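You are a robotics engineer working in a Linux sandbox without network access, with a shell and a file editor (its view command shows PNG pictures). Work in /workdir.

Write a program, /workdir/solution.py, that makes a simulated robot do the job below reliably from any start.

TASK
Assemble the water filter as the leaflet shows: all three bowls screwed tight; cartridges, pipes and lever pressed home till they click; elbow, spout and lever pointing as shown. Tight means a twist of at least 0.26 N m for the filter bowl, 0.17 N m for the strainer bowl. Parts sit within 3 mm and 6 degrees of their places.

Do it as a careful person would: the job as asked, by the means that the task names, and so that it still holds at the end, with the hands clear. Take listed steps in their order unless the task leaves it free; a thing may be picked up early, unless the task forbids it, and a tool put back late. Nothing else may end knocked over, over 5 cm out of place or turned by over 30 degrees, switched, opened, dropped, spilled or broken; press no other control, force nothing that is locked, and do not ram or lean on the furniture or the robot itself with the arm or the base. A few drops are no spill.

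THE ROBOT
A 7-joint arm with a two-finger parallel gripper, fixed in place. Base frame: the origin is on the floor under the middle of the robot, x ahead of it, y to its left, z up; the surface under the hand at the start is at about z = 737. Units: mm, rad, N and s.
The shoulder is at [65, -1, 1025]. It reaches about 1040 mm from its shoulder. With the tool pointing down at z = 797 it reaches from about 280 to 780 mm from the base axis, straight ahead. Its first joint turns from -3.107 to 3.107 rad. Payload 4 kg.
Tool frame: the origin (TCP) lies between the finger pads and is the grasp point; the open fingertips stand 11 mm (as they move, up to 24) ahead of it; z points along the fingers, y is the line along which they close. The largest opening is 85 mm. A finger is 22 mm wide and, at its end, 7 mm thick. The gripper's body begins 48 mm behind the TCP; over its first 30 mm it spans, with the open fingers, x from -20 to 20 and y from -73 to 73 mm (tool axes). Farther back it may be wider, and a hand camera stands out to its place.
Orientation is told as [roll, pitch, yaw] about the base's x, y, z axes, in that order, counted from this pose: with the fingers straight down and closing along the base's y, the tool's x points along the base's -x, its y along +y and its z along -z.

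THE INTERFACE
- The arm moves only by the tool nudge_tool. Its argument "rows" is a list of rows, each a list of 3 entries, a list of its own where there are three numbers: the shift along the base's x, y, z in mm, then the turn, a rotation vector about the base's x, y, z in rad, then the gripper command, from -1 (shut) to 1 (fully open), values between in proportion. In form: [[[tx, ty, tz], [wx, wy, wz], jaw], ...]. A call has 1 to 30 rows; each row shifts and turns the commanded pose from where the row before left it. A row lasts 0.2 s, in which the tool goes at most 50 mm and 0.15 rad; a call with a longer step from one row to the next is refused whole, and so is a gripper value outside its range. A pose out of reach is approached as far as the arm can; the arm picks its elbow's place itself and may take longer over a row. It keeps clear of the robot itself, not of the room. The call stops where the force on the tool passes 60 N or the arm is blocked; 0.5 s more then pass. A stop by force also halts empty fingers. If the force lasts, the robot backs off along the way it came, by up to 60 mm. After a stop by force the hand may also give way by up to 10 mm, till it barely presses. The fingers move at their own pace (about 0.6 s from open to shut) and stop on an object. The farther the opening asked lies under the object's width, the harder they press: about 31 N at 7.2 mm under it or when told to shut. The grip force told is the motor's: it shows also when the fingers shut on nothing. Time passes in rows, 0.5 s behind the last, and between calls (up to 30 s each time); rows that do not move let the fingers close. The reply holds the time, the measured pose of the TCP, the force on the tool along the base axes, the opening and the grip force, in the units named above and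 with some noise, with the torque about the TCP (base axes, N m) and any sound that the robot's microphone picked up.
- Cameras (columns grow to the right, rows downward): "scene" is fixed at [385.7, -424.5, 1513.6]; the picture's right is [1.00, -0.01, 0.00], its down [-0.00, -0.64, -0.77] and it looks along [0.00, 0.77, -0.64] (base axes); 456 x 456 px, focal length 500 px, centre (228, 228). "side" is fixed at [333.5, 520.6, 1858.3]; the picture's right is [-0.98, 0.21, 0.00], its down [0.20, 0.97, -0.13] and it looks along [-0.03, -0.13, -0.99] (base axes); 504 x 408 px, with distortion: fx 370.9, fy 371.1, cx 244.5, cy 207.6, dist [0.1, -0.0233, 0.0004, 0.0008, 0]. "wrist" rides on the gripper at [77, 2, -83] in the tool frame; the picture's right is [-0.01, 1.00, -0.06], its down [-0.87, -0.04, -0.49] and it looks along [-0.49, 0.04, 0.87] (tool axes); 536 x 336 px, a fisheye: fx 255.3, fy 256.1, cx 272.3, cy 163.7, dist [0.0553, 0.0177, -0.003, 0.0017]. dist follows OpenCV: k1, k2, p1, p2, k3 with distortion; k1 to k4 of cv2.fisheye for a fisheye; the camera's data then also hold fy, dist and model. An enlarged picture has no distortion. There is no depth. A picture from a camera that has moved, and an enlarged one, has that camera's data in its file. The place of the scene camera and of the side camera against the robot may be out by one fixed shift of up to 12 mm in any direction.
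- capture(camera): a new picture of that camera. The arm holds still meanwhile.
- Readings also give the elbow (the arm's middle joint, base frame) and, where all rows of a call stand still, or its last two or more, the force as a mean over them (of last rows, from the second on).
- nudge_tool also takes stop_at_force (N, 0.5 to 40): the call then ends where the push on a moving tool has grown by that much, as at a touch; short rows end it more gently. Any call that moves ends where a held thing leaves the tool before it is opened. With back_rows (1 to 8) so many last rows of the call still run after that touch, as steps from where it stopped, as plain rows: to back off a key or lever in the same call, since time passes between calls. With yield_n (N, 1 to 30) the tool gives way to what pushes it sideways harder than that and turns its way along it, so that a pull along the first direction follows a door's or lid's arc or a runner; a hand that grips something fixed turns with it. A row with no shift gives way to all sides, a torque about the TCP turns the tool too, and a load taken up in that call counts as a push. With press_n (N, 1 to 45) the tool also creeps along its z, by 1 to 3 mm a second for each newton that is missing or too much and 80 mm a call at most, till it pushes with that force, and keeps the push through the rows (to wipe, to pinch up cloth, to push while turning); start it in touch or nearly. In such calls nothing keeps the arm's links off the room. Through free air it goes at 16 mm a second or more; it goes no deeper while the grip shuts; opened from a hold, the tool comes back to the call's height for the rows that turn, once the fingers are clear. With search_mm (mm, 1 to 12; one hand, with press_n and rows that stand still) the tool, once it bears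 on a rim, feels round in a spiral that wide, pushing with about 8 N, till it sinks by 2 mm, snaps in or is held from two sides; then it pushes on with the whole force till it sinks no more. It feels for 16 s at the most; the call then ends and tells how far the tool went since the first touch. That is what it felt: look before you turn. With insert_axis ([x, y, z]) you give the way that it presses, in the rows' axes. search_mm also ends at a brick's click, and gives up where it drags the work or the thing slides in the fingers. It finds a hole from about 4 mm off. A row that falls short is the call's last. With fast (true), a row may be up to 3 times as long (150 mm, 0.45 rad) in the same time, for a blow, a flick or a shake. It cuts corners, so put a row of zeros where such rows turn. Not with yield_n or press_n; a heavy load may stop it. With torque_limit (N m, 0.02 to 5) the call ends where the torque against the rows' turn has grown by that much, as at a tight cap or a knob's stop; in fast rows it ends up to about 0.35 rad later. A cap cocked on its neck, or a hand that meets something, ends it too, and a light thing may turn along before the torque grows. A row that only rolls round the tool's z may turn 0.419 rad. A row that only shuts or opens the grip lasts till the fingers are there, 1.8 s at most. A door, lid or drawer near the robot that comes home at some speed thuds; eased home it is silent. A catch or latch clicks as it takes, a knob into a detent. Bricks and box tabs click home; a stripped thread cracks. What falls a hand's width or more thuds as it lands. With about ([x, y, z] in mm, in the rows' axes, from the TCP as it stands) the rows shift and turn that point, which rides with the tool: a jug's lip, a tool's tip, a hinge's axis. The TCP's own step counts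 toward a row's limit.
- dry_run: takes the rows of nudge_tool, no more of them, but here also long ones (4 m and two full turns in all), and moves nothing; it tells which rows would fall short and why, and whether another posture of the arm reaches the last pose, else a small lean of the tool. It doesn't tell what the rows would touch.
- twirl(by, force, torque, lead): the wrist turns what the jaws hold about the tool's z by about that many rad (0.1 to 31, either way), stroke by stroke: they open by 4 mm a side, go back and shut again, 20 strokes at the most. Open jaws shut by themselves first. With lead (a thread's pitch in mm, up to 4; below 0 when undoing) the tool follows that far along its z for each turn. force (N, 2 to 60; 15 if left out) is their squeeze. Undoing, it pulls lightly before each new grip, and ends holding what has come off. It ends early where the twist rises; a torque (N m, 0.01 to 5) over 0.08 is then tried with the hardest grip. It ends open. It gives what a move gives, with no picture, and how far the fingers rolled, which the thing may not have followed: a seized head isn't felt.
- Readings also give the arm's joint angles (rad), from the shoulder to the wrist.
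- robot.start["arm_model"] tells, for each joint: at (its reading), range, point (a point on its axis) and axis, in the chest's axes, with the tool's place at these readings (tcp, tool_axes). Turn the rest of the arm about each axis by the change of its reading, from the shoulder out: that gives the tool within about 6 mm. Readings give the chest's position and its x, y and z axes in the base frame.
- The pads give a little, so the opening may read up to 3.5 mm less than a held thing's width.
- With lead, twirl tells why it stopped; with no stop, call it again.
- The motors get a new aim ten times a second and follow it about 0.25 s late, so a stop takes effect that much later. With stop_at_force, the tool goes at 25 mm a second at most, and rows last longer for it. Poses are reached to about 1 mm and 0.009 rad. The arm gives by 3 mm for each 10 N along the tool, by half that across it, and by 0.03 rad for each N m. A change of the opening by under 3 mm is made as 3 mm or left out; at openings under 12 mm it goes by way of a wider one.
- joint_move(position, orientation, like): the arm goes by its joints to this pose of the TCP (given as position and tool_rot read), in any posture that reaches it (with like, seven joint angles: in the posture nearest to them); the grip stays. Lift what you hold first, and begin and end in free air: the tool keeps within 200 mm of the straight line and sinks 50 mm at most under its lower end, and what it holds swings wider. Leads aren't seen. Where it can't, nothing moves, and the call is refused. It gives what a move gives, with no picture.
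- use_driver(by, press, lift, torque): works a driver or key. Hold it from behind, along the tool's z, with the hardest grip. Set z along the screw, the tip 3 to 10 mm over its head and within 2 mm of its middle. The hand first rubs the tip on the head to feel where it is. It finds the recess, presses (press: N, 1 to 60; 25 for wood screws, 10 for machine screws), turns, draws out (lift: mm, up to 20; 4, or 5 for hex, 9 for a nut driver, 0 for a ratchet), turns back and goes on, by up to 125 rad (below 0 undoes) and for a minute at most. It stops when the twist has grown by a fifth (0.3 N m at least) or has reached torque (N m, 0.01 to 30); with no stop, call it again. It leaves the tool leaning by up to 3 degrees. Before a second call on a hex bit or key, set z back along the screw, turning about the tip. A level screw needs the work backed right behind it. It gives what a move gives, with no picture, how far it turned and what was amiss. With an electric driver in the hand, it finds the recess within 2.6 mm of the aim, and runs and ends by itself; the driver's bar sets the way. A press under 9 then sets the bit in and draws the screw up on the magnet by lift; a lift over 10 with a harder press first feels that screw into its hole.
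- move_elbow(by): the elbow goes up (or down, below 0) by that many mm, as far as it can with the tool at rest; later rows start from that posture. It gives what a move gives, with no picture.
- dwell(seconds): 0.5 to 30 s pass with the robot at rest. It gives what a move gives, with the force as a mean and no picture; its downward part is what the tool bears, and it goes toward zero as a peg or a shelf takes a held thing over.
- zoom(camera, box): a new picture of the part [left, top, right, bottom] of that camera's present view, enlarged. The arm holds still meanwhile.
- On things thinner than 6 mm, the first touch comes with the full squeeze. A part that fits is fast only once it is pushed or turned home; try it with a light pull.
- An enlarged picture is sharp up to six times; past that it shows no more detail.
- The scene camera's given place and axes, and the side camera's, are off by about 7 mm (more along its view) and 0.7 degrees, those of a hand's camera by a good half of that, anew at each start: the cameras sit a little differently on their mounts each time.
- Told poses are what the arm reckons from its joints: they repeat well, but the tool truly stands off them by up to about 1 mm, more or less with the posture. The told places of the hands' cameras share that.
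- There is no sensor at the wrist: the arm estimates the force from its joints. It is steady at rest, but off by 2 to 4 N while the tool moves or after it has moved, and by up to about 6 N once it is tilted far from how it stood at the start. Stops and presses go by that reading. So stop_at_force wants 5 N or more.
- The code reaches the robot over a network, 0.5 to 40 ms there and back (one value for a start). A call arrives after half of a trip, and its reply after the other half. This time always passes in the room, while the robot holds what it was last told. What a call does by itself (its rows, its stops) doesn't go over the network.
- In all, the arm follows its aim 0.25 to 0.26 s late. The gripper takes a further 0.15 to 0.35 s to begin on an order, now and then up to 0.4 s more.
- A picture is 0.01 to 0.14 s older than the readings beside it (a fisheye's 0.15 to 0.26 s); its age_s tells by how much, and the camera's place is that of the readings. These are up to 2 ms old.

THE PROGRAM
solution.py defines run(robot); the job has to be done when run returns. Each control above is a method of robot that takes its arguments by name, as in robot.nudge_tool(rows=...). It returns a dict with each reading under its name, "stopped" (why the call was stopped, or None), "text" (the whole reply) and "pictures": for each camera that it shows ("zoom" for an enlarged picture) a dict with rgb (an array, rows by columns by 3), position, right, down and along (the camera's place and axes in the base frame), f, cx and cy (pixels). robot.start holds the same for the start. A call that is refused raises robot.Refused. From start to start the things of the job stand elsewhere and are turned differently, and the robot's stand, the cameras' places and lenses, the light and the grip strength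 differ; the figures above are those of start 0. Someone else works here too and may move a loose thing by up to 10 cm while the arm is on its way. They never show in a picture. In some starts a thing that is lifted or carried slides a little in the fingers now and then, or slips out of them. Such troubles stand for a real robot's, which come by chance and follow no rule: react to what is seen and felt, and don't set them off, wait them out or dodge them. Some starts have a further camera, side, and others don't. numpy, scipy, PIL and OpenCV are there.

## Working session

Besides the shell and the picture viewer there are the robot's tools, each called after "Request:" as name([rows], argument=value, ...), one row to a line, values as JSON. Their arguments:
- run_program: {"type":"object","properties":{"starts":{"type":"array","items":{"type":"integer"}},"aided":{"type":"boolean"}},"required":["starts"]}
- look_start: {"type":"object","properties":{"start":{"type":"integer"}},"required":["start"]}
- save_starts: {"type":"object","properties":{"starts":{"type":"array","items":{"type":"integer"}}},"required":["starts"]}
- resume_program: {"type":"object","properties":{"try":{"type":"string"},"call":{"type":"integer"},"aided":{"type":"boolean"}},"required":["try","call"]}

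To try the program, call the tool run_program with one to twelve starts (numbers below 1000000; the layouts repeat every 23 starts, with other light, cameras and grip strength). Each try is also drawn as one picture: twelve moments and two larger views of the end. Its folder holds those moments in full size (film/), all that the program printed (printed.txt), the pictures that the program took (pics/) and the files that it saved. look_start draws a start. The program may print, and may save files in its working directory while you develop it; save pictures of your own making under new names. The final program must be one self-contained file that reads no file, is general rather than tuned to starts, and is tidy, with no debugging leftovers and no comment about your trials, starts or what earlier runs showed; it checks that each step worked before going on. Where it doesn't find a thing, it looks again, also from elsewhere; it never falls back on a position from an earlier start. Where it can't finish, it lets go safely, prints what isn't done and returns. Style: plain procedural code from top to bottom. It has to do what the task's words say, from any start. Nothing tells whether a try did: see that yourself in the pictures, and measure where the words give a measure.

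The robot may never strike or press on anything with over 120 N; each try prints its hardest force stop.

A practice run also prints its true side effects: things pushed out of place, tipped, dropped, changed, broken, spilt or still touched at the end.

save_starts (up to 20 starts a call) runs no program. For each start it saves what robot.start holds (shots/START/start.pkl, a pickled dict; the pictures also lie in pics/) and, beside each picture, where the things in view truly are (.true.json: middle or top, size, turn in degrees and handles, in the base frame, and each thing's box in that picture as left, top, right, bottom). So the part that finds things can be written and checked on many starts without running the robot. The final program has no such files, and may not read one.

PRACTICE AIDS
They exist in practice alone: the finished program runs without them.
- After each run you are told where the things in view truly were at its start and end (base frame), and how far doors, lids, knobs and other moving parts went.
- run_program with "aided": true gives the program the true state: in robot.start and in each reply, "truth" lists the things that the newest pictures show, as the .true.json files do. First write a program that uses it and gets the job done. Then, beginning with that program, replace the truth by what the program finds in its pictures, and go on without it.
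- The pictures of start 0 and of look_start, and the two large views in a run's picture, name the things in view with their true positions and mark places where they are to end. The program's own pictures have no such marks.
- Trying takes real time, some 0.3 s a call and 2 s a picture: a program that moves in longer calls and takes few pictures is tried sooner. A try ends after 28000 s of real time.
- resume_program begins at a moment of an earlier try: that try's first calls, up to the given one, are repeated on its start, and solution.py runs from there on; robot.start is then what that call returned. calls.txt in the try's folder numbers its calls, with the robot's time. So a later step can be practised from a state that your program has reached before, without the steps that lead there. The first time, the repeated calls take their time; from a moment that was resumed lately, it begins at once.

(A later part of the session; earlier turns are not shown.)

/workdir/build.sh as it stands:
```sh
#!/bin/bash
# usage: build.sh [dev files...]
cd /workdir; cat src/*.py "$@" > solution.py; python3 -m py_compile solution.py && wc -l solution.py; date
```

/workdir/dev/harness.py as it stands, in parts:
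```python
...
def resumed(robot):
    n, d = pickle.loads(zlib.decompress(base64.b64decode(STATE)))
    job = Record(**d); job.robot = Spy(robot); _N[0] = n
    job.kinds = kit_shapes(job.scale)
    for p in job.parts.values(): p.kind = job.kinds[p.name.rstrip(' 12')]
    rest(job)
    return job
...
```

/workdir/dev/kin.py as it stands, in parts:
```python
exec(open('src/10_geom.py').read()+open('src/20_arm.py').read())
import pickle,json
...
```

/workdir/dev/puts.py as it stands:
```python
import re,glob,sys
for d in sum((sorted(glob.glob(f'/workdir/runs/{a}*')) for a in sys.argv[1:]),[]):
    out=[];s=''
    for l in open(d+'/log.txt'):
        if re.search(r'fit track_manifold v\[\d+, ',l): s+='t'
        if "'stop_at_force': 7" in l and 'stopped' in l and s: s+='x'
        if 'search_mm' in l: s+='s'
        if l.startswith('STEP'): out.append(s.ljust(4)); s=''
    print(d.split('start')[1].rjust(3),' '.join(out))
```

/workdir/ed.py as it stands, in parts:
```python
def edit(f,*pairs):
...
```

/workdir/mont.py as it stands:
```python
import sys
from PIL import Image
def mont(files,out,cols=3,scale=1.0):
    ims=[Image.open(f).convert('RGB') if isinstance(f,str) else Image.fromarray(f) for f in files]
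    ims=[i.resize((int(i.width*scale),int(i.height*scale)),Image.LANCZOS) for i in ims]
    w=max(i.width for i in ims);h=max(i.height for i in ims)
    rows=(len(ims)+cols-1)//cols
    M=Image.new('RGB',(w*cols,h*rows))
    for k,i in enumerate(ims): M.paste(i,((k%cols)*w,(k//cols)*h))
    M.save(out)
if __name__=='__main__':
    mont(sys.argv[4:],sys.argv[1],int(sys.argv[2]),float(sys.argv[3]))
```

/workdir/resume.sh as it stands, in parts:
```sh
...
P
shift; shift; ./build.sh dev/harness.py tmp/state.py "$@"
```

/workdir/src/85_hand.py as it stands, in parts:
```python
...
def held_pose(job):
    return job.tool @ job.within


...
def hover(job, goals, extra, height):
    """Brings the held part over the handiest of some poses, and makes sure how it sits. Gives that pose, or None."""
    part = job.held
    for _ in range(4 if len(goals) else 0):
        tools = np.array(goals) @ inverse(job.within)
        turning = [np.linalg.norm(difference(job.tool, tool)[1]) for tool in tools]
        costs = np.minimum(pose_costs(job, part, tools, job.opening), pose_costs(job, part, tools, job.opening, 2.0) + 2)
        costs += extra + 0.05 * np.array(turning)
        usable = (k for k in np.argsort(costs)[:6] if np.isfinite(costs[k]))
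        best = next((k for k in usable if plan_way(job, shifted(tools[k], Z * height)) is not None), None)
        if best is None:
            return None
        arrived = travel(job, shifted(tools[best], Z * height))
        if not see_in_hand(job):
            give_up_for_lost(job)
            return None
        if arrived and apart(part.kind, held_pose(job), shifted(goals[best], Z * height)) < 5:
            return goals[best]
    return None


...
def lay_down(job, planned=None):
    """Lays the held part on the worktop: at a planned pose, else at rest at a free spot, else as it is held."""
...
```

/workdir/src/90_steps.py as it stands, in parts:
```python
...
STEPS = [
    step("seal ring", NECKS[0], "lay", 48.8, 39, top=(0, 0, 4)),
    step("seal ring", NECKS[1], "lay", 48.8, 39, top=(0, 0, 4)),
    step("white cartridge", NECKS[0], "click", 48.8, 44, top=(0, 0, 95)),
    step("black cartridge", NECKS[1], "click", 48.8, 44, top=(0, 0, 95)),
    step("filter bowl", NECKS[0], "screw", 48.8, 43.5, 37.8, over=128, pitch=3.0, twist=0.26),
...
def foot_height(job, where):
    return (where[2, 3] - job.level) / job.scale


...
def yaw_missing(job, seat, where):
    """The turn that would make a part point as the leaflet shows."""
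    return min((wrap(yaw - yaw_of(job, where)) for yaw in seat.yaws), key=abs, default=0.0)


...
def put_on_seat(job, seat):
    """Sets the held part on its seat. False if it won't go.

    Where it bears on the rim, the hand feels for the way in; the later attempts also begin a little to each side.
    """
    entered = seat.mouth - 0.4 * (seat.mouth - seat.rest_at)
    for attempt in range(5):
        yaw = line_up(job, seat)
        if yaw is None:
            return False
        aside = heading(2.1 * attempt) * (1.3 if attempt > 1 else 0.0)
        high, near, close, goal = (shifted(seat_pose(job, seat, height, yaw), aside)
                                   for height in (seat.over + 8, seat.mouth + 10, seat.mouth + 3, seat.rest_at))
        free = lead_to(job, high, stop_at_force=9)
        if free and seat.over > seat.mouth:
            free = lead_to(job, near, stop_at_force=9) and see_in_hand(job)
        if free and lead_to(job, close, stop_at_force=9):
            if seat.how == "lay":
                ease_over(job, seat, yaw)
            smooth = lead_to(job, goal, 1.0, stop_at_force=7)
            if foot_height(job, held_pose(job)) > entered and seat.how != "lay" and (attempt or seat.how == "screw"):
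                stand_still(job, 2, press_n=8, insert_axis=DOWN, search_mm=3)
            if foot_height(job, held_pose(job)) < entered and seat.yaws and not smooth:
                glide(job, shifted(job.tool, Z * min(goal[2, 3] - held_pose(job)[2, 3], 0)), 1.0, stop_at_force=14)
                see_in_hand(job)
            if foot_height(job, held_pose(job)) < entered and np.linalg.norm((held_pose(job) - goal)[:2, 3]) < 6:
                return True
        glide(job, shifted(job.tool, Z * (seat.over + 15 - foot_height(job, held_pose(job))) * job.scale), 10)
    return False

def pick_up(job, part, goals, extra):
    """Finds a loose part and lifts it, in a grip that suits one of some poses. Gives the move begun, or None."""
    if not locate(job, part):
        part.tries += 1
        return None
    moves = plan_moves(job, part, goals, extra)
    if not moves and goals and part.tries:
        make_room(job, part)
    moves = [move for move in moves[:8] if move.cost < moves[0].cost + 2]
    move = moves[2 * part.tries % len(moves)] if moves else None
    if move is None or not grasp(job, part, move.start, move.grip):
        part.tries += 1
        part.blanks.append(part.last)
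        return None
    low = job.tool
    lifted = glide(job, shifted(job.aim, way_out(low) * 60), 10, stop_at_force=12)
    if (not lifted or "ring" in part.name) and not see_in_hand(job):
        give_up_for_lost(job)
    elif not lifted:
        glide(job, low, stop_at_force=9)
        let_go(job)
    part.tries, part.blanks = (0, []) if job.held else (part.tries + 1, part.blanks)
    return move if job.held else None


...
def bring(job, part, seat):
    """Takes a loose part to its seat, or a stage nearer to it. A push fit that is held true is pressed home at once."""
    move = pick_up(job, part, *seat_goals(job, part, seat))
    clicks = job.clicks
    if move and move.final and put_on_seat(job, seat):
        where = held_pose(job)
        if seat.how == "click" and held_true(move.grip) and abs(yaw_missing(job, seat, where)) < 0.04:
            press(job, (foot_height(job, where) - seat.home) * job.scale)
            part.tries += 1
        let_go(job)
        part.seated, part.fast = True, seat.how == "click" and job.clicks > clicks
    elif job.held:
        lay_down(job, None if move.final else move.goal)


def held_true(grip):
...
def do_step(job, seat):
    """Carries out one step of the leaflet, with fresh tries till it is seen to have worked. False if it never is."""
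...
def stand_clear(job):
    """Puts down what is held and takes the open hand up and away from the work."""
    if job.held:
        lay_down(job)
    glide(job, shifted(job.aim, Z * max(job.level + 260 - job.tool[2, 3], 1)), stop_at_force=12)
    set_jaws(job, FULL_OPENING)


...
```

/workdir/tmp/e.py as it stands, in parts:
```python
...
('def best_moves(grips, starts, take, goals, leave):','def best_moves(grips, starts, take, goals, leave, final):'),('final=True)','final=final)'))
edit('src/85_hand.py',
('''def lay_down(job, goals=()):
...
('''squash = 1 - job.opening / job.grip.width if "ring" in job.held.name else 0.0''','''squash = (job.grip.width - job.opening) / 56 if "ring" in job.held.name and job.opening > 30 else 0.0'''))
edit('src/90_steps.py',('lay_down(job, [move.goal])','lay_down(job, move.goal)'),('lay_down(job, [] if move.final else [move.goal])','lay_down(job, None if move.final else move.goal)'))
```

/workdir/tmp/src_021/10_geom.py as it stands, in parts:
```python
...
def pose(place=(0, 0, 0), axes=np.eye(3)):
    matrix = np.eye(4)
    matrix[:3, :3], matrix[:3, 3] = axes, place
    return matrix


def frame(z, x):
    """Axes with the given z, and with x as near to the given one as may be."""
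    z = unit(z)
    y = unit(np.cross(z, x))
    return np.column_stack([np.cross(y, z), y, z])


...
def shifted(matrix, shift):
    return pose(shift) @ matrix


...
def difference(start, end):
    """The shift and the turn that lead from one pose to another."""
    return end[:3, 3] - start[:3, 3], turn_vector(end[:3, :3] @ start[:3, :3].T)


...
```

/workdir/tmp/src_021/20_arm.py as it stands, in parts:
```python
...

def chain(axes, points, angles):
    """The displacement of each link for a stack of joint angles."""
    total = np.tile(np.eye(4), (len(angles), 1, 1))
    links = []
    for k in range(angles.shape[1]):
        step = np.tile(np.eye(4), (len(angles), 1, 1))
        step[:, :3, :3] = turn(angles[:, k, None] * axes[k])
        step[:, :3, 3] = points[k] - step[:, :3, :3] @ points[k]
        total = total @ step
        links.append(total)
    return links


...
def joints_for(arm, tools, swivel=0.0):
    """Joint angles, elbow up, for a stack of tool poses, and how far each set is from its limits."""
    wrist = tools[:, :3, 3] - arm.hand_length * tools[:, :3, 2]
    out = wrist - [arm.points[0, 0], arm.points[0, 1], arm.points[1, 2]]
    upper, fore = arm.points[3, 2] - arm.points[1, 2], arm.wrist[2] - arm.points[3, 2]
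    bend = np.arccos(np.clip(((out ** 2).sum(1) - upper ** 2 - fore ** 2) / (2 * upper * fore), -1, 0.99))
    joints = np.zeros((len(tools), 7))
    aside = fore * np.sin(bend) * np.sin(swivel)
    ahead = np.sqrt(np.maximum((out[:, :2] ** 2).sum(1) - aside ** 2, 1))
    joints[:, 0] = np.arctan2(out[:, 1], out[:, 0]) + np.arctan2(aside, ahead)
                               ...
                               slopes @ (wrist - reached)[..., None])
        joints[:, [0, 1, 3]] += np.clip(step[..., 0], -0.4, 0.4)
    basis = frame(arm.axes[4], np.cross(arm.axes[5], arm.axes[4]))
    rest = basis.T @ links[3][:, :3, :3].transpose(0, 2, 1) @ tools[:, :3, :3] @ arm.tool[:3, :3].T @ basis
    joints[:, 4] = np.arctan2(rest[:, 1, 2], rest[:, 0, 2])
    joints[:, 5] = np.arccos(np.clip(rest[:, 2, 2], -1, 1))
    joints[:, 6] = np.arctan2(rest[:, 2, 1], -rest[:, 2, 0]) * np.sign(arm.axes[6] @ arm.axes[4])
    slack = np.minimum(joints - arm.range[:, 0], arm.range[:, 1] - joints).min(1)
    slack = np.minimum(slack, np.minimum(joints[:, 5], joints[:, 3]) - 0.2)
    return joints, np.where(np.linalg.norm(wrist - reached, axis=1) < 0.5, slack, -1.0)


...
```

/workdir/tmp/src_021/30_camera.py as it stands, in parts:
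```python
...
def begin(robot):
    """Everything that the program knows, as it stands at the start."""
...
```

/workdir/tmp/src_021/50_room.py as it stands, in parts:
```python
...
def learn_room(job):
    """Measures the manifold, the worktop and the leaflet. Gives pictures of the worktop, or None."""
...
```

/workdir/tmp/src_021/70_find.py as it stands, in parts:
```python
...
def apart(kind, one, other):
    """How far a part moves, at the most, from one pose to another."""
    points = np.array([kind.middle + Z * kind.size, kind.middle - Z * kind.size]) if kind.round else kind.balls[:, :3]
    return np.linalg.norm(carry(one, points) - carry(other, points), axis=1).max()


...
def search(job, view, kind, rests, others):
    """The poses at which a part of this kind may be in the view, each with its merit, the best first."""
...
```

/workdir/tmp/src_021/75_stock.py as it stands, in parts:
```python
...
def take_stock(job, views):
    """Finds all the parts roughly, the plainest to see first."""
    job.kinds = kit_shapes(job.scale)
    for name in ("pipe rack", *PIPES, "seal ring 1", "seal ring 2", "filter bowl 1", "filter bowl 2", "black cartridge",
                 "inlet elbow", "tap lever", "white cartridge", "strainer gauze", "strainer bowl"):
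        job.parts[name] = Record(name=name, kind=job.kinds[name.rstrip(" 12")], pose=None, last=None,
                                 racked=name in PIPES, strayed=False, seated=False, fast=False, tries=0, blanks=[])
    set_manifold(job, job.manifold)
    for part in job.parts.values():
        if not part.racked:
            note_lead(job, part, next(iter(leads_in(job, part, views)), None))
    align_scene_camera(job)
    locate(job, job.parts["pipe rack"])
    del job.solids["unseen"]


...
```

View /workdir/runs/021_start14/film.png

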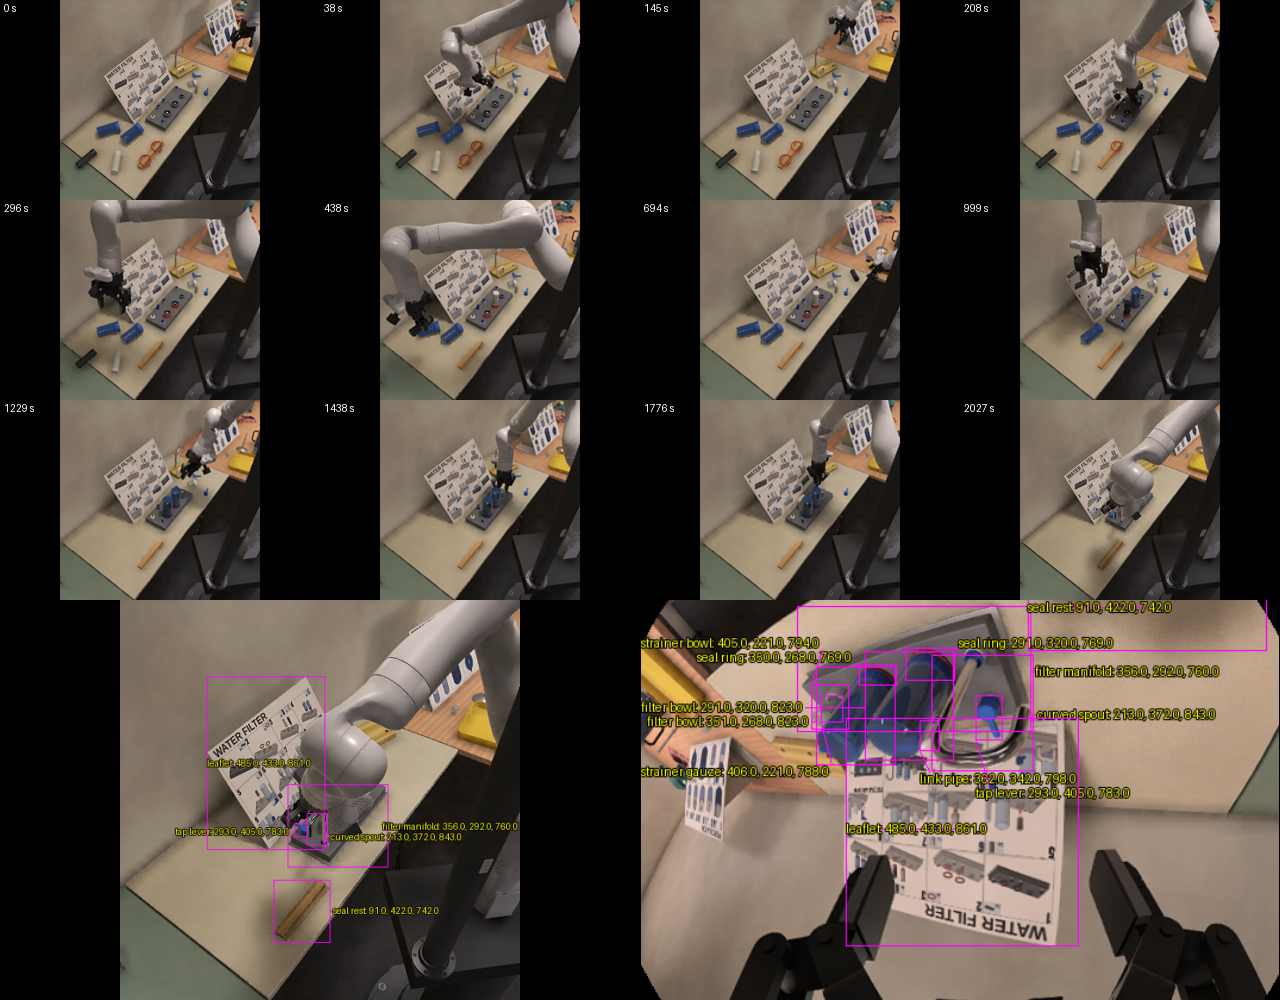

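```bash
cd /workdir && cat > dev/probe.py <<'E'
import re
def run(robot):
    job = begin(robot)
    print(robot.start.keys(), robot.start["arm_model"].keys())
    def dry(ws, axes):
        rows, last = [], job.tool
        for w in ws:
            t = pose(np.array(w) + axes[:, 2] * job.arm.hand_length, axes)
            s, v = difference(last, t); rows.append([s.tolist(), v.tolist(), 1.0]); last = t
        return robot.dry_run(rows=rows)["text"]
    for z, zax in ((880, (0.9, 0.43, 0)), (1000, (0.9, 0.43, -0.2)), (1180, (0.3, 0.3, -0.9)), (1300, (0.3, 0.3, -0.9)), (1450, (0.3, 0.3, -0.9))):
        axes = frame(zax, Z)
        home = pose(np.array([200, 330, max(z, 1130)]) + axes[:, 2] * job.arm.hand_length, axes)
        for x in (-150, -50, 30, 80, 120, 160):
            t = dry([(x, 420, z), (x, 100, z)], axes)
            print(z, x, re.sub(r'\s+', ' ', t)[:230])
E
./build.sh dev/probe.py
```

```text
2154 solution.py
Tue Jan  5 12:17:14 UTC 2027
```

Request:
run_program(starts=[0], aided=true)

```text
start 0: the program ran to its end; ended at 2 s after 31 calls; force stops 0; side effects: none; picture: runs/024_start0/film.png
truly, at the start (base frame, mm): filter manifold middle [311.0, 361.0, 764.0], turned 136.0 degrees; seal ring middle [-32.0, 541.0, 753.0], turned -27.0 degrees; seal ring middle [50.0, 498.0, 753.0], turned -27.0 degrees; strainer gauze middle [279.0, 254.0, 759.0], turned 8.0 degrees; white cartridge middle [117.0, 375.0, 754.0], turned -73.0 degrees; black cartridge middle [137.0, 548.0, 754.0], turned -146.0 degrees; filter bowl middle [171.0, 783.0, 765.0], turned 118.0 degrees; filter bowl middle [68.0, 700.0, 765.0], turned 1.0 degrees; strainer bowl middle [353.0, 152.0, 756.0], turned -77.0 degrees; link pipe middle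 [482.0, 188.0, 773.0], turned 123.0 degrees; inlet elbow middle [663.0, 71.0, 744.0], turned -153.0 degrees; curved spout middle [561.0, 186.0, 820.0], turned -57.0 degrees; tap lever middle [719.0, 301.0, 748.0], turned 53.0 degrees; seal rest middle [9.0, 520.0, 744.0], turned -27.0 degrees; leaflet middle [454.0, 506.0, 862.0], turned -44.0 degrees
truly, at the end (base frame, mm): filter manifold middle [311.0, 361.0, 764.0], turned 136.0 degrees; seal ring middle [-32.0, 541.0, 753.0], turned -27.0 degrees; seal ring middle [50.0, 498.0, 753.0], turned -27.0 degrees; strainer gauze middle [279.0, 254.0, 759.0], turned 8.0 degrees; white cartridge middle [117.0, 375.0, 754.0], turned -73.0 degrees; black cartridge middle [137.0, 548.0, 754.0], turned -146.0 degrees; filter bowl middle [171.0, 783.0, 765.0], turned 118.0 degrees; filter bowl middle [68.0, 700.0, 765.0], turned 1.0 degrees; strainer bowl middle [353.0, 152.0, 756.0], turned -77.0 degrees; link pipe middle [482.0, 188.0, 773.0], turned 123.0 degrees; inlet elbow middle [663.0, 71.0, 744.0], turned -153.0 degrees; curved spout middle [561.0, 186.0, 820.0], turned -57.0 degrees; tap lever middle [719.0, 301.0, 748.0], turned 53.0 degrees; seal rest middle [9.0, 520.0, 744.0], turned -27.0 degrees; leaflet middle [454.0, 506.0, 862.0], turned -44.0 degrees
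0.0 rad; no clear posture reaches the last pose from here)
1180 -50 would fall short: row 2 (row 2: the arm would meet the robot's body; short by 171.0 mm and 0.0 rad; no clear posture reaches the last pose from here; it does with the tool turned by [-0.367, 0.367, 0.0] rad about the base axes)
1180 30 would fall short: row 2 (row 2: joint 4 at its end (1 is at the shoulder); short by 70.0 mm and 0.0 rad; no clear posture reaches the last pose from here; it does with the tool turned by [-0.244, 0.017, -0.087] rad about the base 
1180 80 would fall short: row 2 (row 2: joint 4 at its end (1 is at the shoulder); short by 79.0 mm and 0.0 rad; no clear posture reaches the last pose from here; it does with the tool turned by [-0.244, 0.017, -0.087] rad about the base 
1180 120 would fall short: row 2 (row 2: joint 4 at its end (1 is at the shoulder); short by 67.0 mm and 0.0 rad; no clear posture reaches the last pose from here; it does with the tool turned by [-0.244, 0.017, -0.087] rad about the base 
1180 160 would fall short: row 2 (row 2: joint 4 at its end (1 is at the shoulder); short by 42.0 mm and 0.0 rad; no clear posture reaches the last pose from here; it does with the tool turned by [-0.244, 0.017, -0.087] rad about the base 
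1300 -150 would fall short: row 2 (row 2: the arm would meet the robot's body; short by 229.0 mm and 0.0 rad; no clear posture reaches the last pose from here)
1300 -50 would fall short: row 2 (row 2: the arm would meet the robot's body; short by 170.0 mm and 0.0 rad; no clear posture reaches the last pose from here; it does with the tool turned by [0.175, 0.175, 0.105] rad about the base axes)
1300 30 every row is in reach
1300 80 every row is in reach
1300 120 every row is in reach
1300 160 every row is in reach
1450 -150 would fall short: row 2 (row 2: the arm would meet the robot's body; short by 251.0 mm and 0.0 rad; no clear posture reaches the last pose from here)
1450 -50 would fall short: row 2 (row 2: the arm would meet the robot's body; short by 214.0 mm and 0.0 rad; no clear posture reaches the last pose from here; it does with the tool turned by [0.175, 0.175, 0.105] rad about the base axes)
1450 30 would fall short: row 2 (row 2: the arm would meet the robot's body; short by 66.0 mm and 0.0 rad; no clear posture reaches the last pose from here; it does with the tool turned by [0.175, 0.175, 0.105] rad about the base axes)
1450 80 every row is in reach
1450 120 every row is in reach
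1450 160 every row is in reach
```

```bash
cd /workdir && ./build.sh >/dev/null; sed -E 's/would fall short: //; s/ and [0-9.]+ rad.*//; s/\(1 is at the shoulder\)//' runs/024_start0/printed.txt | cut -c1-330
```

```text
dict_keys(['stopped', 'text', 'clock', 'position', 'tool_rot', 'wrist_force', 'moment', 'width', 'gripper_force', 'joint angles', 'elbow', 'chest position', 'chest axes', 'truth', 'pictures', 'arm_model']) dict_keys(['at', 'range', 'point', 'axis', 'slides', 'tcp', 'tool_axes'])
880 -150 row 2 (row 2: the arm would meet the robot's body; short by 126.0 mm
880 -50 row 2 (row 2: the arm would meet the robot's body; short by 152.0 mm
880 30 row 2 (row 2: joint 4, 6 at its end ; short by 89.0 mm
880 80 row 2 (row 2: joint 4, 6 at its end ; short by 92.0 mm
880 120 row 2 (row 2: joint 4, 6 at its end ; short by 85.0 mm
880 160 row 2 (row 2: joint 4, 6 at its end ; short by 68.0 mm
1000 -150 row 2 (row 2: the arm would meet the robot's body; short by 181.0 mm
1000 -50 row 2 (row 2: joint 6, 7 at its end ; short by 184.0 mm
1000 30 row 2 (row 2: joint 4 at its end ; short by 136.0 mm
1000 80 row 2 (row 2: joint 4, 6 at its end ; short by 135.0 mm
1000 120 row 2 (row 2: joint 4, 6 at its end ; short by 127.0 mm
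1000 160 row 2 (row 2: joint 4, 6 at its end ; short by 113.0 mm
1180 -150 row 2 (row 2: the arm would meet the robot's body; short by 263.0 mm
1180 -50 row 2 (row 2: the arm would meet the robot's body; short by 171.0 mm
1180 30 row 2 (row 2: joint 4 at its end ; short by 70.0 mm
1180 80 row 2 (row 2: joint 4 at its end ; short by 79.0 mm
1180 120 row 2 (row 2: joint 4 at its end ; short by 67.0 mm
1180 160 row 2 (row 2: joint 4 at its end ; short by 42.0 mm
1300 -150 row 2 (row 2: the arm would meet the robot's body; short by 229.0 mm
1300 -50 row 2 (row 2: the arm would meet the robot's body; short by 170.0 mm
1300 30 every row is in reach
1300 80 every row is in reach
1300 120 every row is in reach
1300 160 every row is in reach
1450 -150 row 2 (row 2: the arm would meet the robot's body; short by 251.0 mm
1450 -50 row 2 (row 2: the arm would meet the robot's body; short by 214.0 mm
1450 30 row 2 (row 2: the arm would meet the robot's body; short by 66.0 mm
1450 80 every row is in reach
1450 120 every row is in reach
1450 160 every row is in reach
```

```bash
cd /workdir && cat > dev/x5.py <<'E'
import sys,re; sys.path.insert(0,'/workdir/dev')
from lib import *
R=[]
for d in sorted(glob.glob('/workdir/runs/02[01]_*')+glob.glob('/workdir/runs/01[89]_*')):
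    if not os.path.exists(d+'/c_0.pkl'): continue
    job=Record(**pickle.load(open(d+'/c_0.pkl','rb'))[1])
    T=np.array([pickle.load(open(f,'rb'))['tool'] for f in glob.glob(d+'/v*.pkl')])
    q=joints_for(job.arm,T)[0]; w=T[:,:3,3]-job.arm.hand_length*T[:,:3,2]
    for a,b in zip(q,w):
        if a[0]>1.78: R.append((round(float(a[0]),2),*b.round(-1).tolist()))
    print(d[-8:].split('start')[-1],job.arm.points[1].round(0),'side' in job.lenses,end='; ')
R=sorted(set(R)); print(len(R)); print(R[-70:])
E
OMP_NUM_THREADS=1 python dev/x5.py; python mont.py tmp/a.png 3 0.8 runs/021_start14/film/00_0s.png runs/021_start15/film/00_0s.png start0/pics/000_side.png
```

```text
10 [  60.   -5. 1025.] True; 11 [  60.   -5. 1025.] True; 23 [  60.   -5. 1025.] True; 24 [  60.   -5. 1025.] True; 25 [  60.   -5. 1025.] True; 26 [  60.   -5. 1025.] True; 28 [  60.   -5. 1025.] True; 30 [  60.   -5. 1025.] True; 4 [  60.   -5. 1025.] True; 6 [  60.   -5. 1025.] True; 8 [  60.   -5. 1025.] True; 9 [  60.   -5. 1025.] True; 10 [  60.   -5. 1025.] True; 11 [  60.   -5. 1025.] True; 25 [  60.   -5. 1025.] True; 26 [  60.   -5. 1025.] True; 6 [  60.   -5. 1025.] True; 9 [  60.   -5. 1025.] True; 46 [  60.   -5. 1025.] True; 47 [  60.   -5. 1025.] True; 48 [  60.   -5. 1025.] True; 49 [  60.   -5. 1025.] True; 50 [  60.   -5. 1025.] True; 51 [  60.   -5. 1025.] True; 52 [  60.   -6. 1025.] True; 53 [  60.   -5. 1025.] True; 54 [  60.   -6. 1025.] True; 55 [  60.   -5. 1025.] True; 56 [  60.   -5. 1025.] True; 57 [  60.   -5. 1025.] True; 12 [  60.   -5. 1025.] True; 13 [  60.   -5. 1025.] True; 14 [  60.   -5. 1025.] True; 15 [  60.   -5. 1025.] True; 16 [  60.   -5. 1025.] True; 17 [  60.   -6. 1025.] True; 18 [  60.   -6. 1025.] True; 19 [  60.   -5. 1025.] True; 21 [  60.   -5. 1025.] True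; 22 [  60.   -5. 1025.] True; 69 [  60.   -5. 1025.] True; 73
[(1.79, -30.0, 380.0, 1360.0), (1.79, -30.0, 420.0, 1220.0), (1.79, -20.0, 350.0, 1170.0), (1.79, -10.0, 310.0, 1170.0), (1.8, -50.0, 450.0, 1190.0), (1.8, -20.0, 350.0, 1170.0), (1.8, -10.0, 320.0, 1140.0), (1.81, -90.0, 580.0, 1130.0), (1.81, -50.0, 430.0, 1120.0), (1.81, -50.0, 450.0, 1140.0), (1.81, -30.0, 390.0, 1220.0), (1.81, -10.0, 280.0, 1170.0), (1.82, -100.0, 620.0, 890.0), (1.82, -90.0, 600.0, 1090.0), (1.82, -60.0, 480.0, 1250.0), (1.82, -20.0, 330.0, 1160.0), (1.83, -100.0, 580.0, 1050.0), (1.83, -70.0, 490.0, 1040.0), (1.83, -60.0, 430.0, 1140.0), (1.83, -50.0, 410.0, 1220.0), (1.83, -20.0, 310.0, 1150.0), (1.83, -20.0, 320.0, 1150.0), (1.84, -110.0, 610.0, 1050.0), (1.84, -90.0, 510.0, 1340.0), (1.85, -110.0, 580.0, 1170.0), (1.85, -30.0, 300.0, 1170.0), (1.86, -80.0, 450.0, 1140.0), (1.86, -60.0, 390.0, 930.0), (1.86, -60.0, 390.0, 1030.0), (1.86, -30.0, 290.0, 850.0), (1.86, -10.0, 240.0, 860.0), (1.87, -90.0, 480.0, 1110.0), (1.87, -20.0, 250.0, 850.0), (1.88, -50.0, 330.0, 990.0), (1.88, -20.0, 230.0, 890.0), (1.89, -70.0, 400.0, 1170.0), (1.89, -20.0, 240.0, 880.0), (1.89, -20.0, 240.0, 900.0), (1.9, -100.0, 470.0, 1110.0), (1.9, -80.0, 390.0, 890.0), (1.9, -80.0, 410.0, 1120.0), (1.9, -70.0, 380.0, 950.0), (1.91, -150.0, 580.0, 990.0), (1.91, -80.0, 380.0, 900.0), (1.91, -70.0, 380.0, 940.0), (1.91, -30.0, 240.0, 830.0), (1.91, -30.0, 240.0, 920.0), (1.91, -30.0, 240.0, 940.0), (1.92, -90.0, 400.0, 1170.0), (1.93, -50.0, 290.0, 1170.0), (1.93, -50.0, 300.0, 1170.0), (1.94, -70.0, 340.0, 940.0), (1.95, -120.0, 450.0, 1140.0), (1.95, -90.0, 360.0, 1150.0), (1.95, -60.0, 310.0, 890.0), (1.98, -110.0, 400.0, 1270.0), (2.01, -130.0, 390.0, 1120.0), (2.01, -90.0, 320.0, 1250.0), (2.02, -100.0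, 320.0, 1250.0), (2.02, -90.0, 320.0, 1250.0), (2.02, -80.0, 290.0, 1260.0), (2.04, -90.0, 290.0, 1130.0), (2.05, -80.0, 270.0, 1250.0), (2.07, -160.0, 410.0, 1060.0), (2.08, -150.0, 390.0, 1060.0), (2.08, -130.0, 330.0, 1270.0), (2.1, -120.0, 300.0, 1240.0), (2.11, -140.0, 340.0, 1070.0), (2.25, -200.0, 310.0, 1090.0), (2.26, -200.0, 320.0, 1080.0)]
```

View /workdir/tmp/a.png

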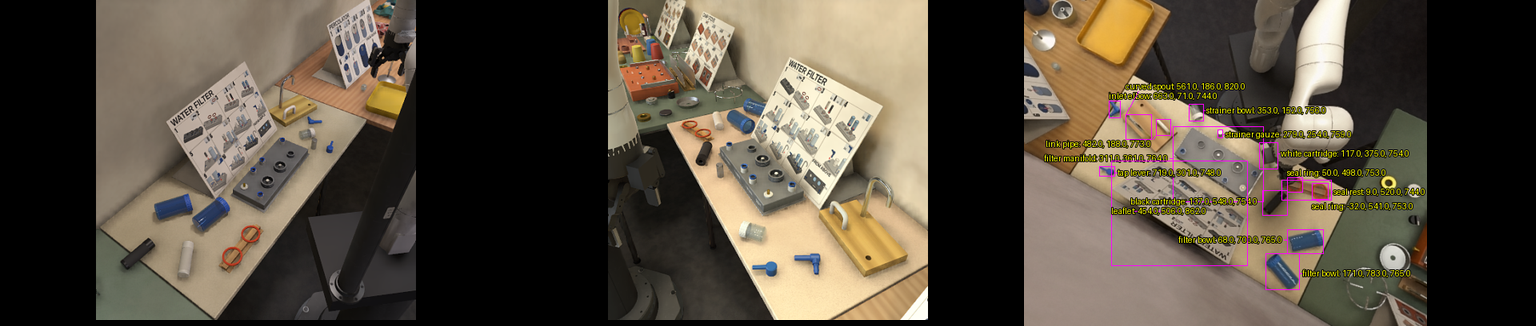

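```bash
cd /workdir && python3 - <<'P'
exec(open('ed.py').read())
edit('src/20_arm.py',
('''def chain(axes, points, angles):''','''MAST = np.array([-70.0, 165.0])  # on the robot's base, beside the shoulder


def chain(axes, points, angles):'''),
('''    slack = np.minimum(slack, np.minimum(joints[:, 5], joints[:, 3]) - 0.2)
''','''    slack = np.min([slack, joints[:, 5] - 0.2, joints[:, 3] - 0.2, 2.3 - joints[:, 0],
                    (np.linalg.norm(wrist[:, :2] - MAST, axis=1) - 92) / 150], 0)
'''),
("and how far each set is from its limits.","and how far each set is from its limits and the mast."))
edit('src/85_hand.py',
('''        if arrived and apart(part.kind, held_pose(job), shifted(goals[best], Z * height)) < 5:
            return goals[best]
''','''        if not arrived:
            extra = extra + np.array([4 * max(1 - np.linalg.norm(difference(tools[best], tool)[1]), 0) for tool in tools])
        elif apart(part.kind, held_pose(job), shifted(goals[best], Z * height)) < 5:
            return goals[best]
'''))
edit('src/75_stock.py',("tries=0, blanks=[])","tries=0, misses=0, blanks=[])"))
edit('src/90_steps.py',
("moves[2 * part.tries % len(moves)]","moves[2 * (part.tries + part.misses) % len(moves)]"),
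('''    elif job.held:
        lay_down(job, None if move.final else move.goal)
''','''    elif job.held:
        part.misses += move.final
        lay_down(job, None if move.final else move.goal)
'''))
edit('dev/harness.py',("p.kind = job.kinds[p.name.rstrip(' 12')]","p.kind = job.kinds[p.name.rstrip(' 12')]; p.misses = 0"))
P
W=150 ./lg.sh 021_start18 "checkpoint 9 " "STEP 10" 2>/dev/null | sed -E 's/: the (push|torque|force).*//' | grep -v -E "genexpr|track_man" | tail -22;  W=150 ./lg.sh 021_start13 "checkpoint 10 " "STEP 10" 2>/dev/null | sed -E 's/: the (push|torque|force).*//' | grep -v -E "genexpr|track_man" | tail -42
```

```text
fit see_in_hand v[931,932] q=0.86 d=[0.6 0.4 1.1] rot=[0.0,-0.0,0.0]
#935 n=2 {saf: 9} p=[497.6,123.4,820.9] F=[-1.4,-1.3,0.6] M=[0.14,-0.24,0.03] w=22.8 g=66.8 
#936 n=1 {saf: 9} p=[497.2,123.3,815.9] F=[-0.2,0.2,-0.3] M=[-0.2,-0.13,0.02] w=22.8 g=66.7 
#937 n=10 {saf: 7} p=[497.4,123.3,812.3] F=[-1.4,-0.7,-0.1] M=[0.04,-0.24,0.06] w=22.8 g=67.1 ["stopped in row 8
fit see_in_hand v[941,942] q=0.85 d=[0.2 0.3 0.4] rot=[0.0,0.0,-0.0]
fit see_in_hand v[941,942] q=0.86 d=[0.4 0.6 0.7] rot=[0.0,-0.0,-0.0]
#945 n=2 {saf: 9} p=[497.0,123.3,820.1] F=[-2.2,-1.0,1.7] M=[0.08,-0.32,-0.01] w=22.8 g=66.7 
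#946 n=1 {saf: 9} p=[497.2,123.4,815.9] F=[-0.8,-2.1,0.7] M=[0.28,-0.09,0.07] w=22.8 g=67.1 
#947 n=11 {saf: 7} p=[497.4,123.2,812.0] F=[-1.4,-0.9,-1.3] M=[0.08,0.01,0.01] w=22.8 g=67.2 ["stopped in row 10
#948 n=2 {press_n: 8,insert_axis: [0,0,-1],search_mm: 3} p=[496.9,123.2,802.3] F=[-2.45,-1.1,5.6] M=[0.06,-0.11,0.07] w=22.8 g=67.2 [the tool went sin
#949 n=1 {saf: 14} p=[496.9,123.2,802.3] F=[-0.86,-1.5,0.92] M=[0.05,-0.1,0.07] w=22.8 g=66.8 
fit see_in_hand v[951,952] q=0.86 d=[0.4 0. 0. ] rot=[0.0,-0.0,0.0]
fit see_in_hand v[951,952] q=0.86 d=[0.5 0.1 0.1] rot=[0.0,-0.0,0.0]
> put_on_seat True foot [-0.3 0.2 39.4] @952
#953 n=3 p=[496.9,123.2,802.3] F=[-1.18,-1.65,0.52] M=[0.11,-0.1,0.07] w=22.8 g=67.0 
#954 n=13 {saf: 40.0} p=[496.8,123.1,802.3] F=[-2.8,-2.3,26.7] M=[0.01,0.25,0.06] w=22.8 g=67.4 
#955 n=8 {saf: 23.820000000000004} p=[496.7,123.1,802.2] F=[-4.7,-3.7,43.7] M=[0.04,0.39,0.06] w=22.8 g=67.5 
#956 n=8 {saf: 6.82} p=[496.4,122.4,802.3] F=[-4.1,-4.4,1.0] M=[0.45,-0.3,0.09] w=22.8 g=67.0 ["stopped in row 5
> press False @957
fit examine v[962,965,966] q=0.86 d=[-0.1 0.1 0.5] rot=[-0.01,0.0,-0.0]
> examine tap lever True off [-0.1 -0.1] foot 39.7 tilt 0.5 yaw -90.3 @967
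STEP 10
checkpoint 10 702 real 3631
> plan_moves tap lever [(0.3,tilt 15 w 23,True)] @711
fit reach_for v[715] q=0.89 d=[ 0. -0.1 0. ] rot=[0.0,-0.0,-0.0]
#716 n=6 {saf: 9} p=[759.0,-158.6,776.4] F=[0.1,0.1,1.5] M=[-0.13,0.19,0.22] w=44.8 g=0.1 
#717 n=3 p=[759.0,-158.6,776.6] F=[0.18,0.0,1.78] M=[-0.13,0.18,0.23] w=22.8 g=33.8 
#718 n=6 {saf: 12} p=[758.9,-157.7,837.2] F=[-0.6,0.9,1.3] M=[-0.26,0.16,0.12] w=22.8 g=34.0 
fit see_in_hand v[721,722] q=0.85 d=[ 0.4 -0.1 -0.2] rot=[0.01,0.01,-0.01]
fit see_in_hand v[721,722] q=0.85 d=[ 0.4 -0.1 -0.3] rot=[0.01,0.01,-0.01]
#725 n=2 {saf: 9} p=[620.9,104.4,832.1] F=[1.0,0.7,1.3] M=[-0.1,0.34,0.13] w=22.8 g=33.3 
#726 n=1 {saf: 9} p=[620.5,104.2,827.7] F=[0.0,0.6,1.2] M=[-0.08,0.06,-0.02] w=22.8 g=34.0 
#727 n=11 {saf: 7} p=[620.2,104.3,817.9] F=[0.4,-1.1,1.2] M=[0.2,0.33,-0.2] w=22.8 g=33.5 
> put_on_seat True foot [-0. -0. 43.5] @727
#728 n=3 p=[620.2,104.2,818.0] F=[0.28,-1.09,1.11] M=[0.17,0.28,-0.21] w=22.8 g=33.9 
#729 n=16 {saf: 40.0} p=[620.4,104.3,813.6] F=[-2.8,0.2,19.8] M=[0.04,-0.08,-0.2] w=22.8 g=33.8 
#730 n=8 {saf: 31.31} p=[620.5,104.6,807.6] F=[-1.0,0.1,24.0] M=[0.14,-0.09,0.0] w=22.8 g=33.6 
#731 n=8 {saf: 27.11} p=[620.2,104.5,807.2] F=[-1.9,-0.9,36.9] M=[0.22,-0.01,0.13] w=22.8 g=33.5 
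#732 n=8 {saf: 14.21} p=[620.1,104.4,807.4] F=[-3.4,0.4,4.1] M=[-0.03,0.18,0.0] w=22.8 g=32.9 ["stopped in row 8
> press False @733
fit examine v[738,741,742] q=0.86 d=[-0.1 0.5 1.8] rot=[-0.01,-0.0,-0.03]
> examine tap lever True off [-0.1 0.2] foot 40.9 tilt 0.4 yaw -91.3 @743
#744 n=3 p=[637.9,49.0,906.8] F=[-0.16,0.54,0.15] M=[-0.04,0.04,-0.06] w=0.0 g=34.2 
#746 n=4 {saf: 9} p=[624.1,107.4,833.7] F=[0.0,0.9,1.3] M=[-0.01,-0.03,0.0] w=0.0 g=33.6 
#747 n=3 p=[623.9,107.1,834.4] F=[-0.45,0.73,1.34] M=[0.03,-0.05,-0.1] w=0.0 g=33.3 
#748 n=16 {saf: 40.0} p=[623.4,107.0,830.3] F=[-2.5,-2.5,22.8] M=[-0.09,0.18,0.01] w=0.0 g=32.0 
#749 n=8 {saf: 28.540000000000003} p=[623.1,107.0,829.2] F=[-3.2,-2.4,32.9] M=[0.03,0.27,0.1] w=0.0 g=31.5 [heard: snap]
> press True @750
> push_from_above tap lever True @751
fit examine v[754,757,758] q=0.86 d=[ 0. -0. -1.4] rot=[-0.01,-0.0,-0.0]
> examine tap lever True off [ 0.2 -0. ] foot 39.4 tilt 0.4 yaw -91.4 @759
STEP 10
```

```bash
cd /workdir && python3 - <<'E'
import re,glob
for f in sorted(glob.glob('/workdir/runs/02[01]_*/log.txt')):
    t=open(f).read(); row=[]
    for k,want in ((8,None),(9,180),(10,-90),(11,0)):
        s=t[t.index('checkpoint %d '%k):t.index('STEP %d '%k)]
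        y=float(re.search(r'> examine .* yaw (\S+)',s)[1]); y=(y+90)%180-90 if want is None else (y-want+180)%360-180
        ylast=float(re.findall(r'> examine .* yaw (\S+)',s)[-1]); ylast=(ylast+90)%180-90 if want is None else (ylast-want+180)%360-180
        L=s.split('\n'); sn=[i for i,l in enumerate(L) if 'heard: snap' in l or 'snap' in l and 'heard' in l]
        how=[]
        for i in sn:
            prev=re.search(r'F=\[.*?, .*?, (.*?)\]',L[i-1]); cur=re.search(r'F=\[.*?, .*?, (.*?)\]',L[i])
            how.append(('S' if 'search_mm' in L[i] else '')+'%.0f-%.0f'%(float(prev[1]) if prev else -1,float(cur[1])))
        row.append('%4.0f>%2.0f s%d %-9s'%(y,ylast,s.count('search_mm'),','.join(how)))
    print(f.split('start')[1][:2],' | '.join(row))
E
```

```text
46    0> 0 s0 2-27      |   51>-0 s0 2-28      |    0> 0 s0 0-25      |    0> 0 s0 1-23     
47    0> 0 s0 -0-28     |   -0>-1 s0 -1-28     |   58>-1 s0 -1-31     |    0> 0 s0 25-37    
48    0> 0 s0 22-31     |   92>-2 s0 21-29     |    1> 1 s0 22-33     | -118>-1 s4 -3-17    
49    0> 0 s0 -1-21     |  110> 1 s0 -1-22     |   -2>-2 s0 0-20      |   -1> 0 s0 -2-18    
50    0> 0 s0 3-31      |  109>-1 s0 1-29      |   -1>-1 s0 29-44     |   -0>-0 s0 3-29     
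51    0> 0 s0 28-42     |   91> 0 s0 -1-30     |   -1>-1 s0 1-22      |   -1>-1 s0 24-34    
52    0> 0 s0 26-42     |  108>-0 s3 0-25      |   -1>-1 s0 -1-24     |    1> 1 s0 -1-24    
53    0> 0 s0 -1-32     |  113>-0 s0 1-30      |   -0>-0 s0 0-31      |   -0>-0 s0 2-30     
54    0> 0 s0 4-32      |   60> 0 s0 1-29      |    0> 0 s0 27-43     |   -1>-1 s0 2-22     
55    0>-0 s0 -2-28     |    1> 1 s0 -2-29     |    0> 0 s0 27-38     |   -2>-1 s0 -1-13    
56    0> 0 s0 33-48     |   76> 0 s0 -0-33     |    0> 0 s0 1-26      |   -0>-0 s0 1-24     
57    0> 0 s0 28-40     |   73> 0 s0 28-39     |  -73> 2 s0 22-36     |    0> 0 s0 2-20     
12   -0> 0 s0 -1-27     |   92>-1 s1 28-42     |   -1>-1 s1 26-40     |   -1>-1 s0 1-18     
13    1> 0 s0 21-21     |    0>-0 s0 1-22      |   -1>-1 s0 23-33     |   -0>-0 s0 1-19     
14    0>-0 s0 26-41     |   74>-0 s0 1-26      |   -0>-0 s0 30-43     |    0> 0 s0 0-29     
15    0> 0 s0 -1-24     | -132> 1 s0 27-43     |  -15> 1 s0 -1-21     |    0> 0 s0 17-26    
16   -1> 0 s0 1-27      |    5>-0 s0 0-22      |    0> 0 s0 28-42     |   -1>-1 s0 2-29     
17    0>-0 s0 30-46     |  143>-0 s0 -2-29     |   29> 1 s0 -1-32     |   -0>-0 s0 2-31     
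18    1> 0 s0 -0-31     |  126>-0 s0 1-36      |   -0>-0 s1 S-1-6     |   -0>-0 s0 -1-25    
19   -0>-0 s0 29-42     |    1> 1 s0 26-39     |    0> 0 s0 24-42     |   -1>-1 s0 -1-21    
21    0> 0 s0 1-33      |   -2>-1 s0 -0-32     |    1> 0 s0 1-29      |   -1>-1 s0 1-23     
22   -0> 0 s0 26-41     | -135>-0 s0 1-28      |   -1>-1 s1 3-26      |   -1>-1 s0 20-31    
69    0> 0 s0 27-40     |   52> 0 s0 28-43     |    0> 0 s0 1-24      |    1> 1 s0 1-27     
```

```bash
cd /workdir && python3 - <<'E'
import re,glob
for f in sorted(glob.glob('/workdir/runs/01[789]_*/log.txt')+glob.glob('/workdir/runs/02[01]_*/log.txt')):
    k=0; L=open(f).read().split('\n')
    for i,l in enumerate(L):
        m=re.match(r'== checkpoint (\d+)',l)
        if m: k=int(m[1])
        if 'search_mm' in l and k>=8:
            P=[eval(re.search(r'p=(\[.*?\])',x)[1]) for x in (L[i-1],l)]
            print(f.split('/')[3],k,re.search(r'#\d+',l)[0],'d=',[round(b-a,1) for a,b in zip(*P)],'snap' in l,re.sub(r'the commanded.*?one|stopped in row \d+:','',l[l.index('q7')+8:])[:150])
E
python dev/puts.py 020 021 | cut -c1-200 | head -30
```

```text
017_start3 11 #777 d= [1.5, 3.1, -1.8] False  ['the tool went since the first touch: [1.3, 2.9, -1.7]'] (88.1s)
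018_start23 10 #696 d= [-0.4, 0.3, -9.1] False  ['the tool went since the first touch: [-0.4, -0.1, -9.2]', ' it sank and bears again, or is held from two sides; '] (9.5s)
018_start24 9 #717 d= [-0.2, -1.0, -17.0] False ['the tool went since the first touch: [-0.4, -0.9, -16.8]', ' it sank and bears again, or is held from two sides; '] (9.4s)
018_start8 9 #640 d= [1.6, -4.5, -16.6] False ['the tool went since the first touch: [1.5, -4.0, -0.1]'] (59.7s)
019_start10 9 #1057 d= [-4.6, 0.4, -7.5] False ['the tool went since the first touch: [-4.5, 0.5, -7.2]', ' it sank and bears again, or is held from two sides; '] (41.1s)
020_start48 11 #772 d= [1.4, 1.7, -1.2] False  ['the tool went since the first touch: [1.2, 1.5, -1.2]'] (85.5s)
020_start48 11 #783 d= [0.2, -1.7, -1.9] False  ['the tool went since the first touch: [0.0, -1.6, -1.7]'] (92.3s)
020_start48 11 #802 d= [1.6, 0.9, -1.7] False  ['the tool went since the first touch: [1.9, 1.3, -1.4]'] (80.7s)
020_start48 11 #871 d= [-0.7, 0.1, -17.2] False ['the tool went since the first touch: [-1.1, 0.3, -17.4]', ' it sank and bears again, or is held from two sides; '] (11.9s)
020_start52 9 #647 d= [-0.3, -0.5, -2.1] False ['the tool went since the first touch: [-0.5, -0.3, -2.3]', ' it sank and bears again, or is held from two sides; '] (43.8s)
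020_start52 9 #662 d= [-7.8, 1.6, -7.1] False ['the tool went since the first touch: [-7.9, 1.4, -6.9]', ' it sank and bears again, or is held from two sides; '] (40.9s)
020_start52 9 #677 d= [2.8, 3.2, -7.0] False ['the tool went since the first touch: [2.4, 2.7, -6.8]', ' it sank and bears again, or is held from two sides; '] (34.4s)
021_start12 9 #660 d= [-0.5, -1.0, -16.2] False ['the tool went since the first touch: [-0.6, 0.1, -14.4]', ' it sank and bears again, or is held from two sides; '] (11.6s)
021_start12 10 #735 d= [-0.6, -0.3, -8.5] False  ['the tool went since the first touch: [-0.6, -0.1, -8.5]', ' it sank and bears again, or is held from two sides; '] (12.9s)
021_start18 10 #948 d= [-0.5, 0.0, -9.7] True ['the tool went since the first touch: [-0.2, -0.2, -9.8]', 'heard: snap', ' it sank and bears again, or is held from two sides; '] (8.8s)
021_start22 10 #666 d= [-0.3, -0.3, -8.9] False  ['the tool went since the first touch: [-0.7, -0.2, -9.3]', ' it sank and bears again, or is held from two sides; '] (12.7s)
 46 t    t    t    t    t    t    t    tx   t    txt  txt  tx  
 47 t    t    t    t    t    t    t    t    t    t    t    t   
 48 t    t    t    t    t    t    t    t    t    tx   txt  txtxstxstxstxtxs
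 49 t    t    t    t    t    tx   t    tx   t    t    txt  t   
 50 t    t    t    t    t    t    t    txs  t    t    t    txt 
 51 t    t    t    t    t    tx   t    t    t    t    t    t   
 52 t    t    t    t    t    t    t    tx   t    txtxstxstxstxt t    t   
 53 t    t    t    t    tx   t    t    t    t    t    t    t   
 54 t    t    t    t    t    t    t    t    t    tx   t    t   
 55 t    t    t    t    t    t    t    t    t    t    t    tx  
 56 t    t    t    t    t    t    t    t    t    t    t    t   
 57 t    t    t    t    t    tx   t    t    t    t    t    t   
 12 t    t    t    t    t    txs  t    txs  t    txtxs txtxs t   
 13 t    t    t    t    t    t    t    t    tx   t    t    t   
 14 t    t    t    t    t    t    t    t    t    t    txt  t   
 15 t    t    t    t    tx   t    t    tx   tx   t    t    t   
 16 t    t    t    t    t    t    t    t    t    t    txt  txt 
 17 t    t    t    t    t    t    t    t    t    t    t    t   
 18 ttt  t    t    t    tx   t    t    t    t    t    txtxs t   
 19 t    t    t    t    t    t    t    t    t    t    t    t   
 21 t    t    t    t    t    t    t    tx   t    t    t    t   
 22 t    t    t    t    t    tx   t    t    t    t    txtxs t   
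 69 t    t    t    t    t    t    t    t    t    txt  t    t   
```

```bash
cd /workdir && python3 - <<'P'
exec(open('ed.py').read())
edit('src/90_steps.py',
('''    Where it bears on the rim, the hand feels for the way in; the later attempts also begin a little to each side.
''','''    Where it bears on the rim, the hand feels for the way in; the later attempts also begin a little to each side.
    Feeling may snap a part home, so it is the last resort for one that has yet to be turned.
'''),
("(1.3 if attempt > 1 else 0.0)","(1.1 if attempt > 1 else 0.0)"),
('''            if foot_height(job, held_pose(job)) > entered and seat.how != "lay" and (attempt or seat.how == "screw"):
''','''            feel_from = 0 if seat.how == "screw" else 1 if abs(yaw_missing(job, seat, goal)) < 0.08 else 3
            if foot_height(job, held_pose(job)) > entered and seat.how != "lay" and attempt >= feel_from:
'''),
(('def run(robot):',None),'''def run(robot):
    job, left = begin(robot), list(STEPS)
    try:
        views = learn_room(job)
        if not views:
            job = begin(robot)
            views = learn_room(job)
        if views:
            take_stock(job, views)
            while left and do_step(job, left[0]):
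                left.pop(0)
    except robot.Refused as refusal:
        print("The robot refused a call:", refusal)
    stand_clear(job)
    print("Not done: " + ", ".join(seat.kind for seat in left) if left else "The water filter is assembled.")
'''))
P
awk 'length>120 {c[FILENAME]++} END{for(f in c) print f,c[f]}' src/*.py; awk 'length>120' src/*.py | wc -l; sed -n 1,30p src/10_geom.py
```

```text
src/70_find.py 6
src/10_geom.py 2
src/50_room.py 2
src/90_steps.py 4
src/30_camera.py 1
src/85_hand.py 4
src/60_kit.py 4
src/80_grip.py 6
src/20_arm.py 1
src/75_stock.py 10
40
"""Assembles the water filter in the order of its leaflet.

Units are mm, rad and N. A pose is a 4 x 4 matrix. Sizes of the kit are given for
a kit of scale 1; the scale of the kit at hand is measured on its manifold.
"""
from types import SimpleNamespace as Record

import cv2
import numpy as np
from scipy import ndimage
from scipy.optimize import least_squares
from scipy.sparse.csgraph import dijkstra
from scipy.spatial.transform import Rotation

X, Y, Z = np.eye(3)
FINGERS_DOWN = np.diag([-1.0, 1.0, -1.0])
FULL_OPENING = 85.0
ROOM = 22.0  # the gap that the hand keeps on its way


# ---------------------------------------------------------------- geometry

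def unit(v):
    v = np.asarray(v, float)
    return v / np.maximum(np.linalg.norm(v, axis=-1, keepdims=True), 1e-12)


def turn(vector):
    return Rotation.from_rotvec(vector).as_matrix()
```

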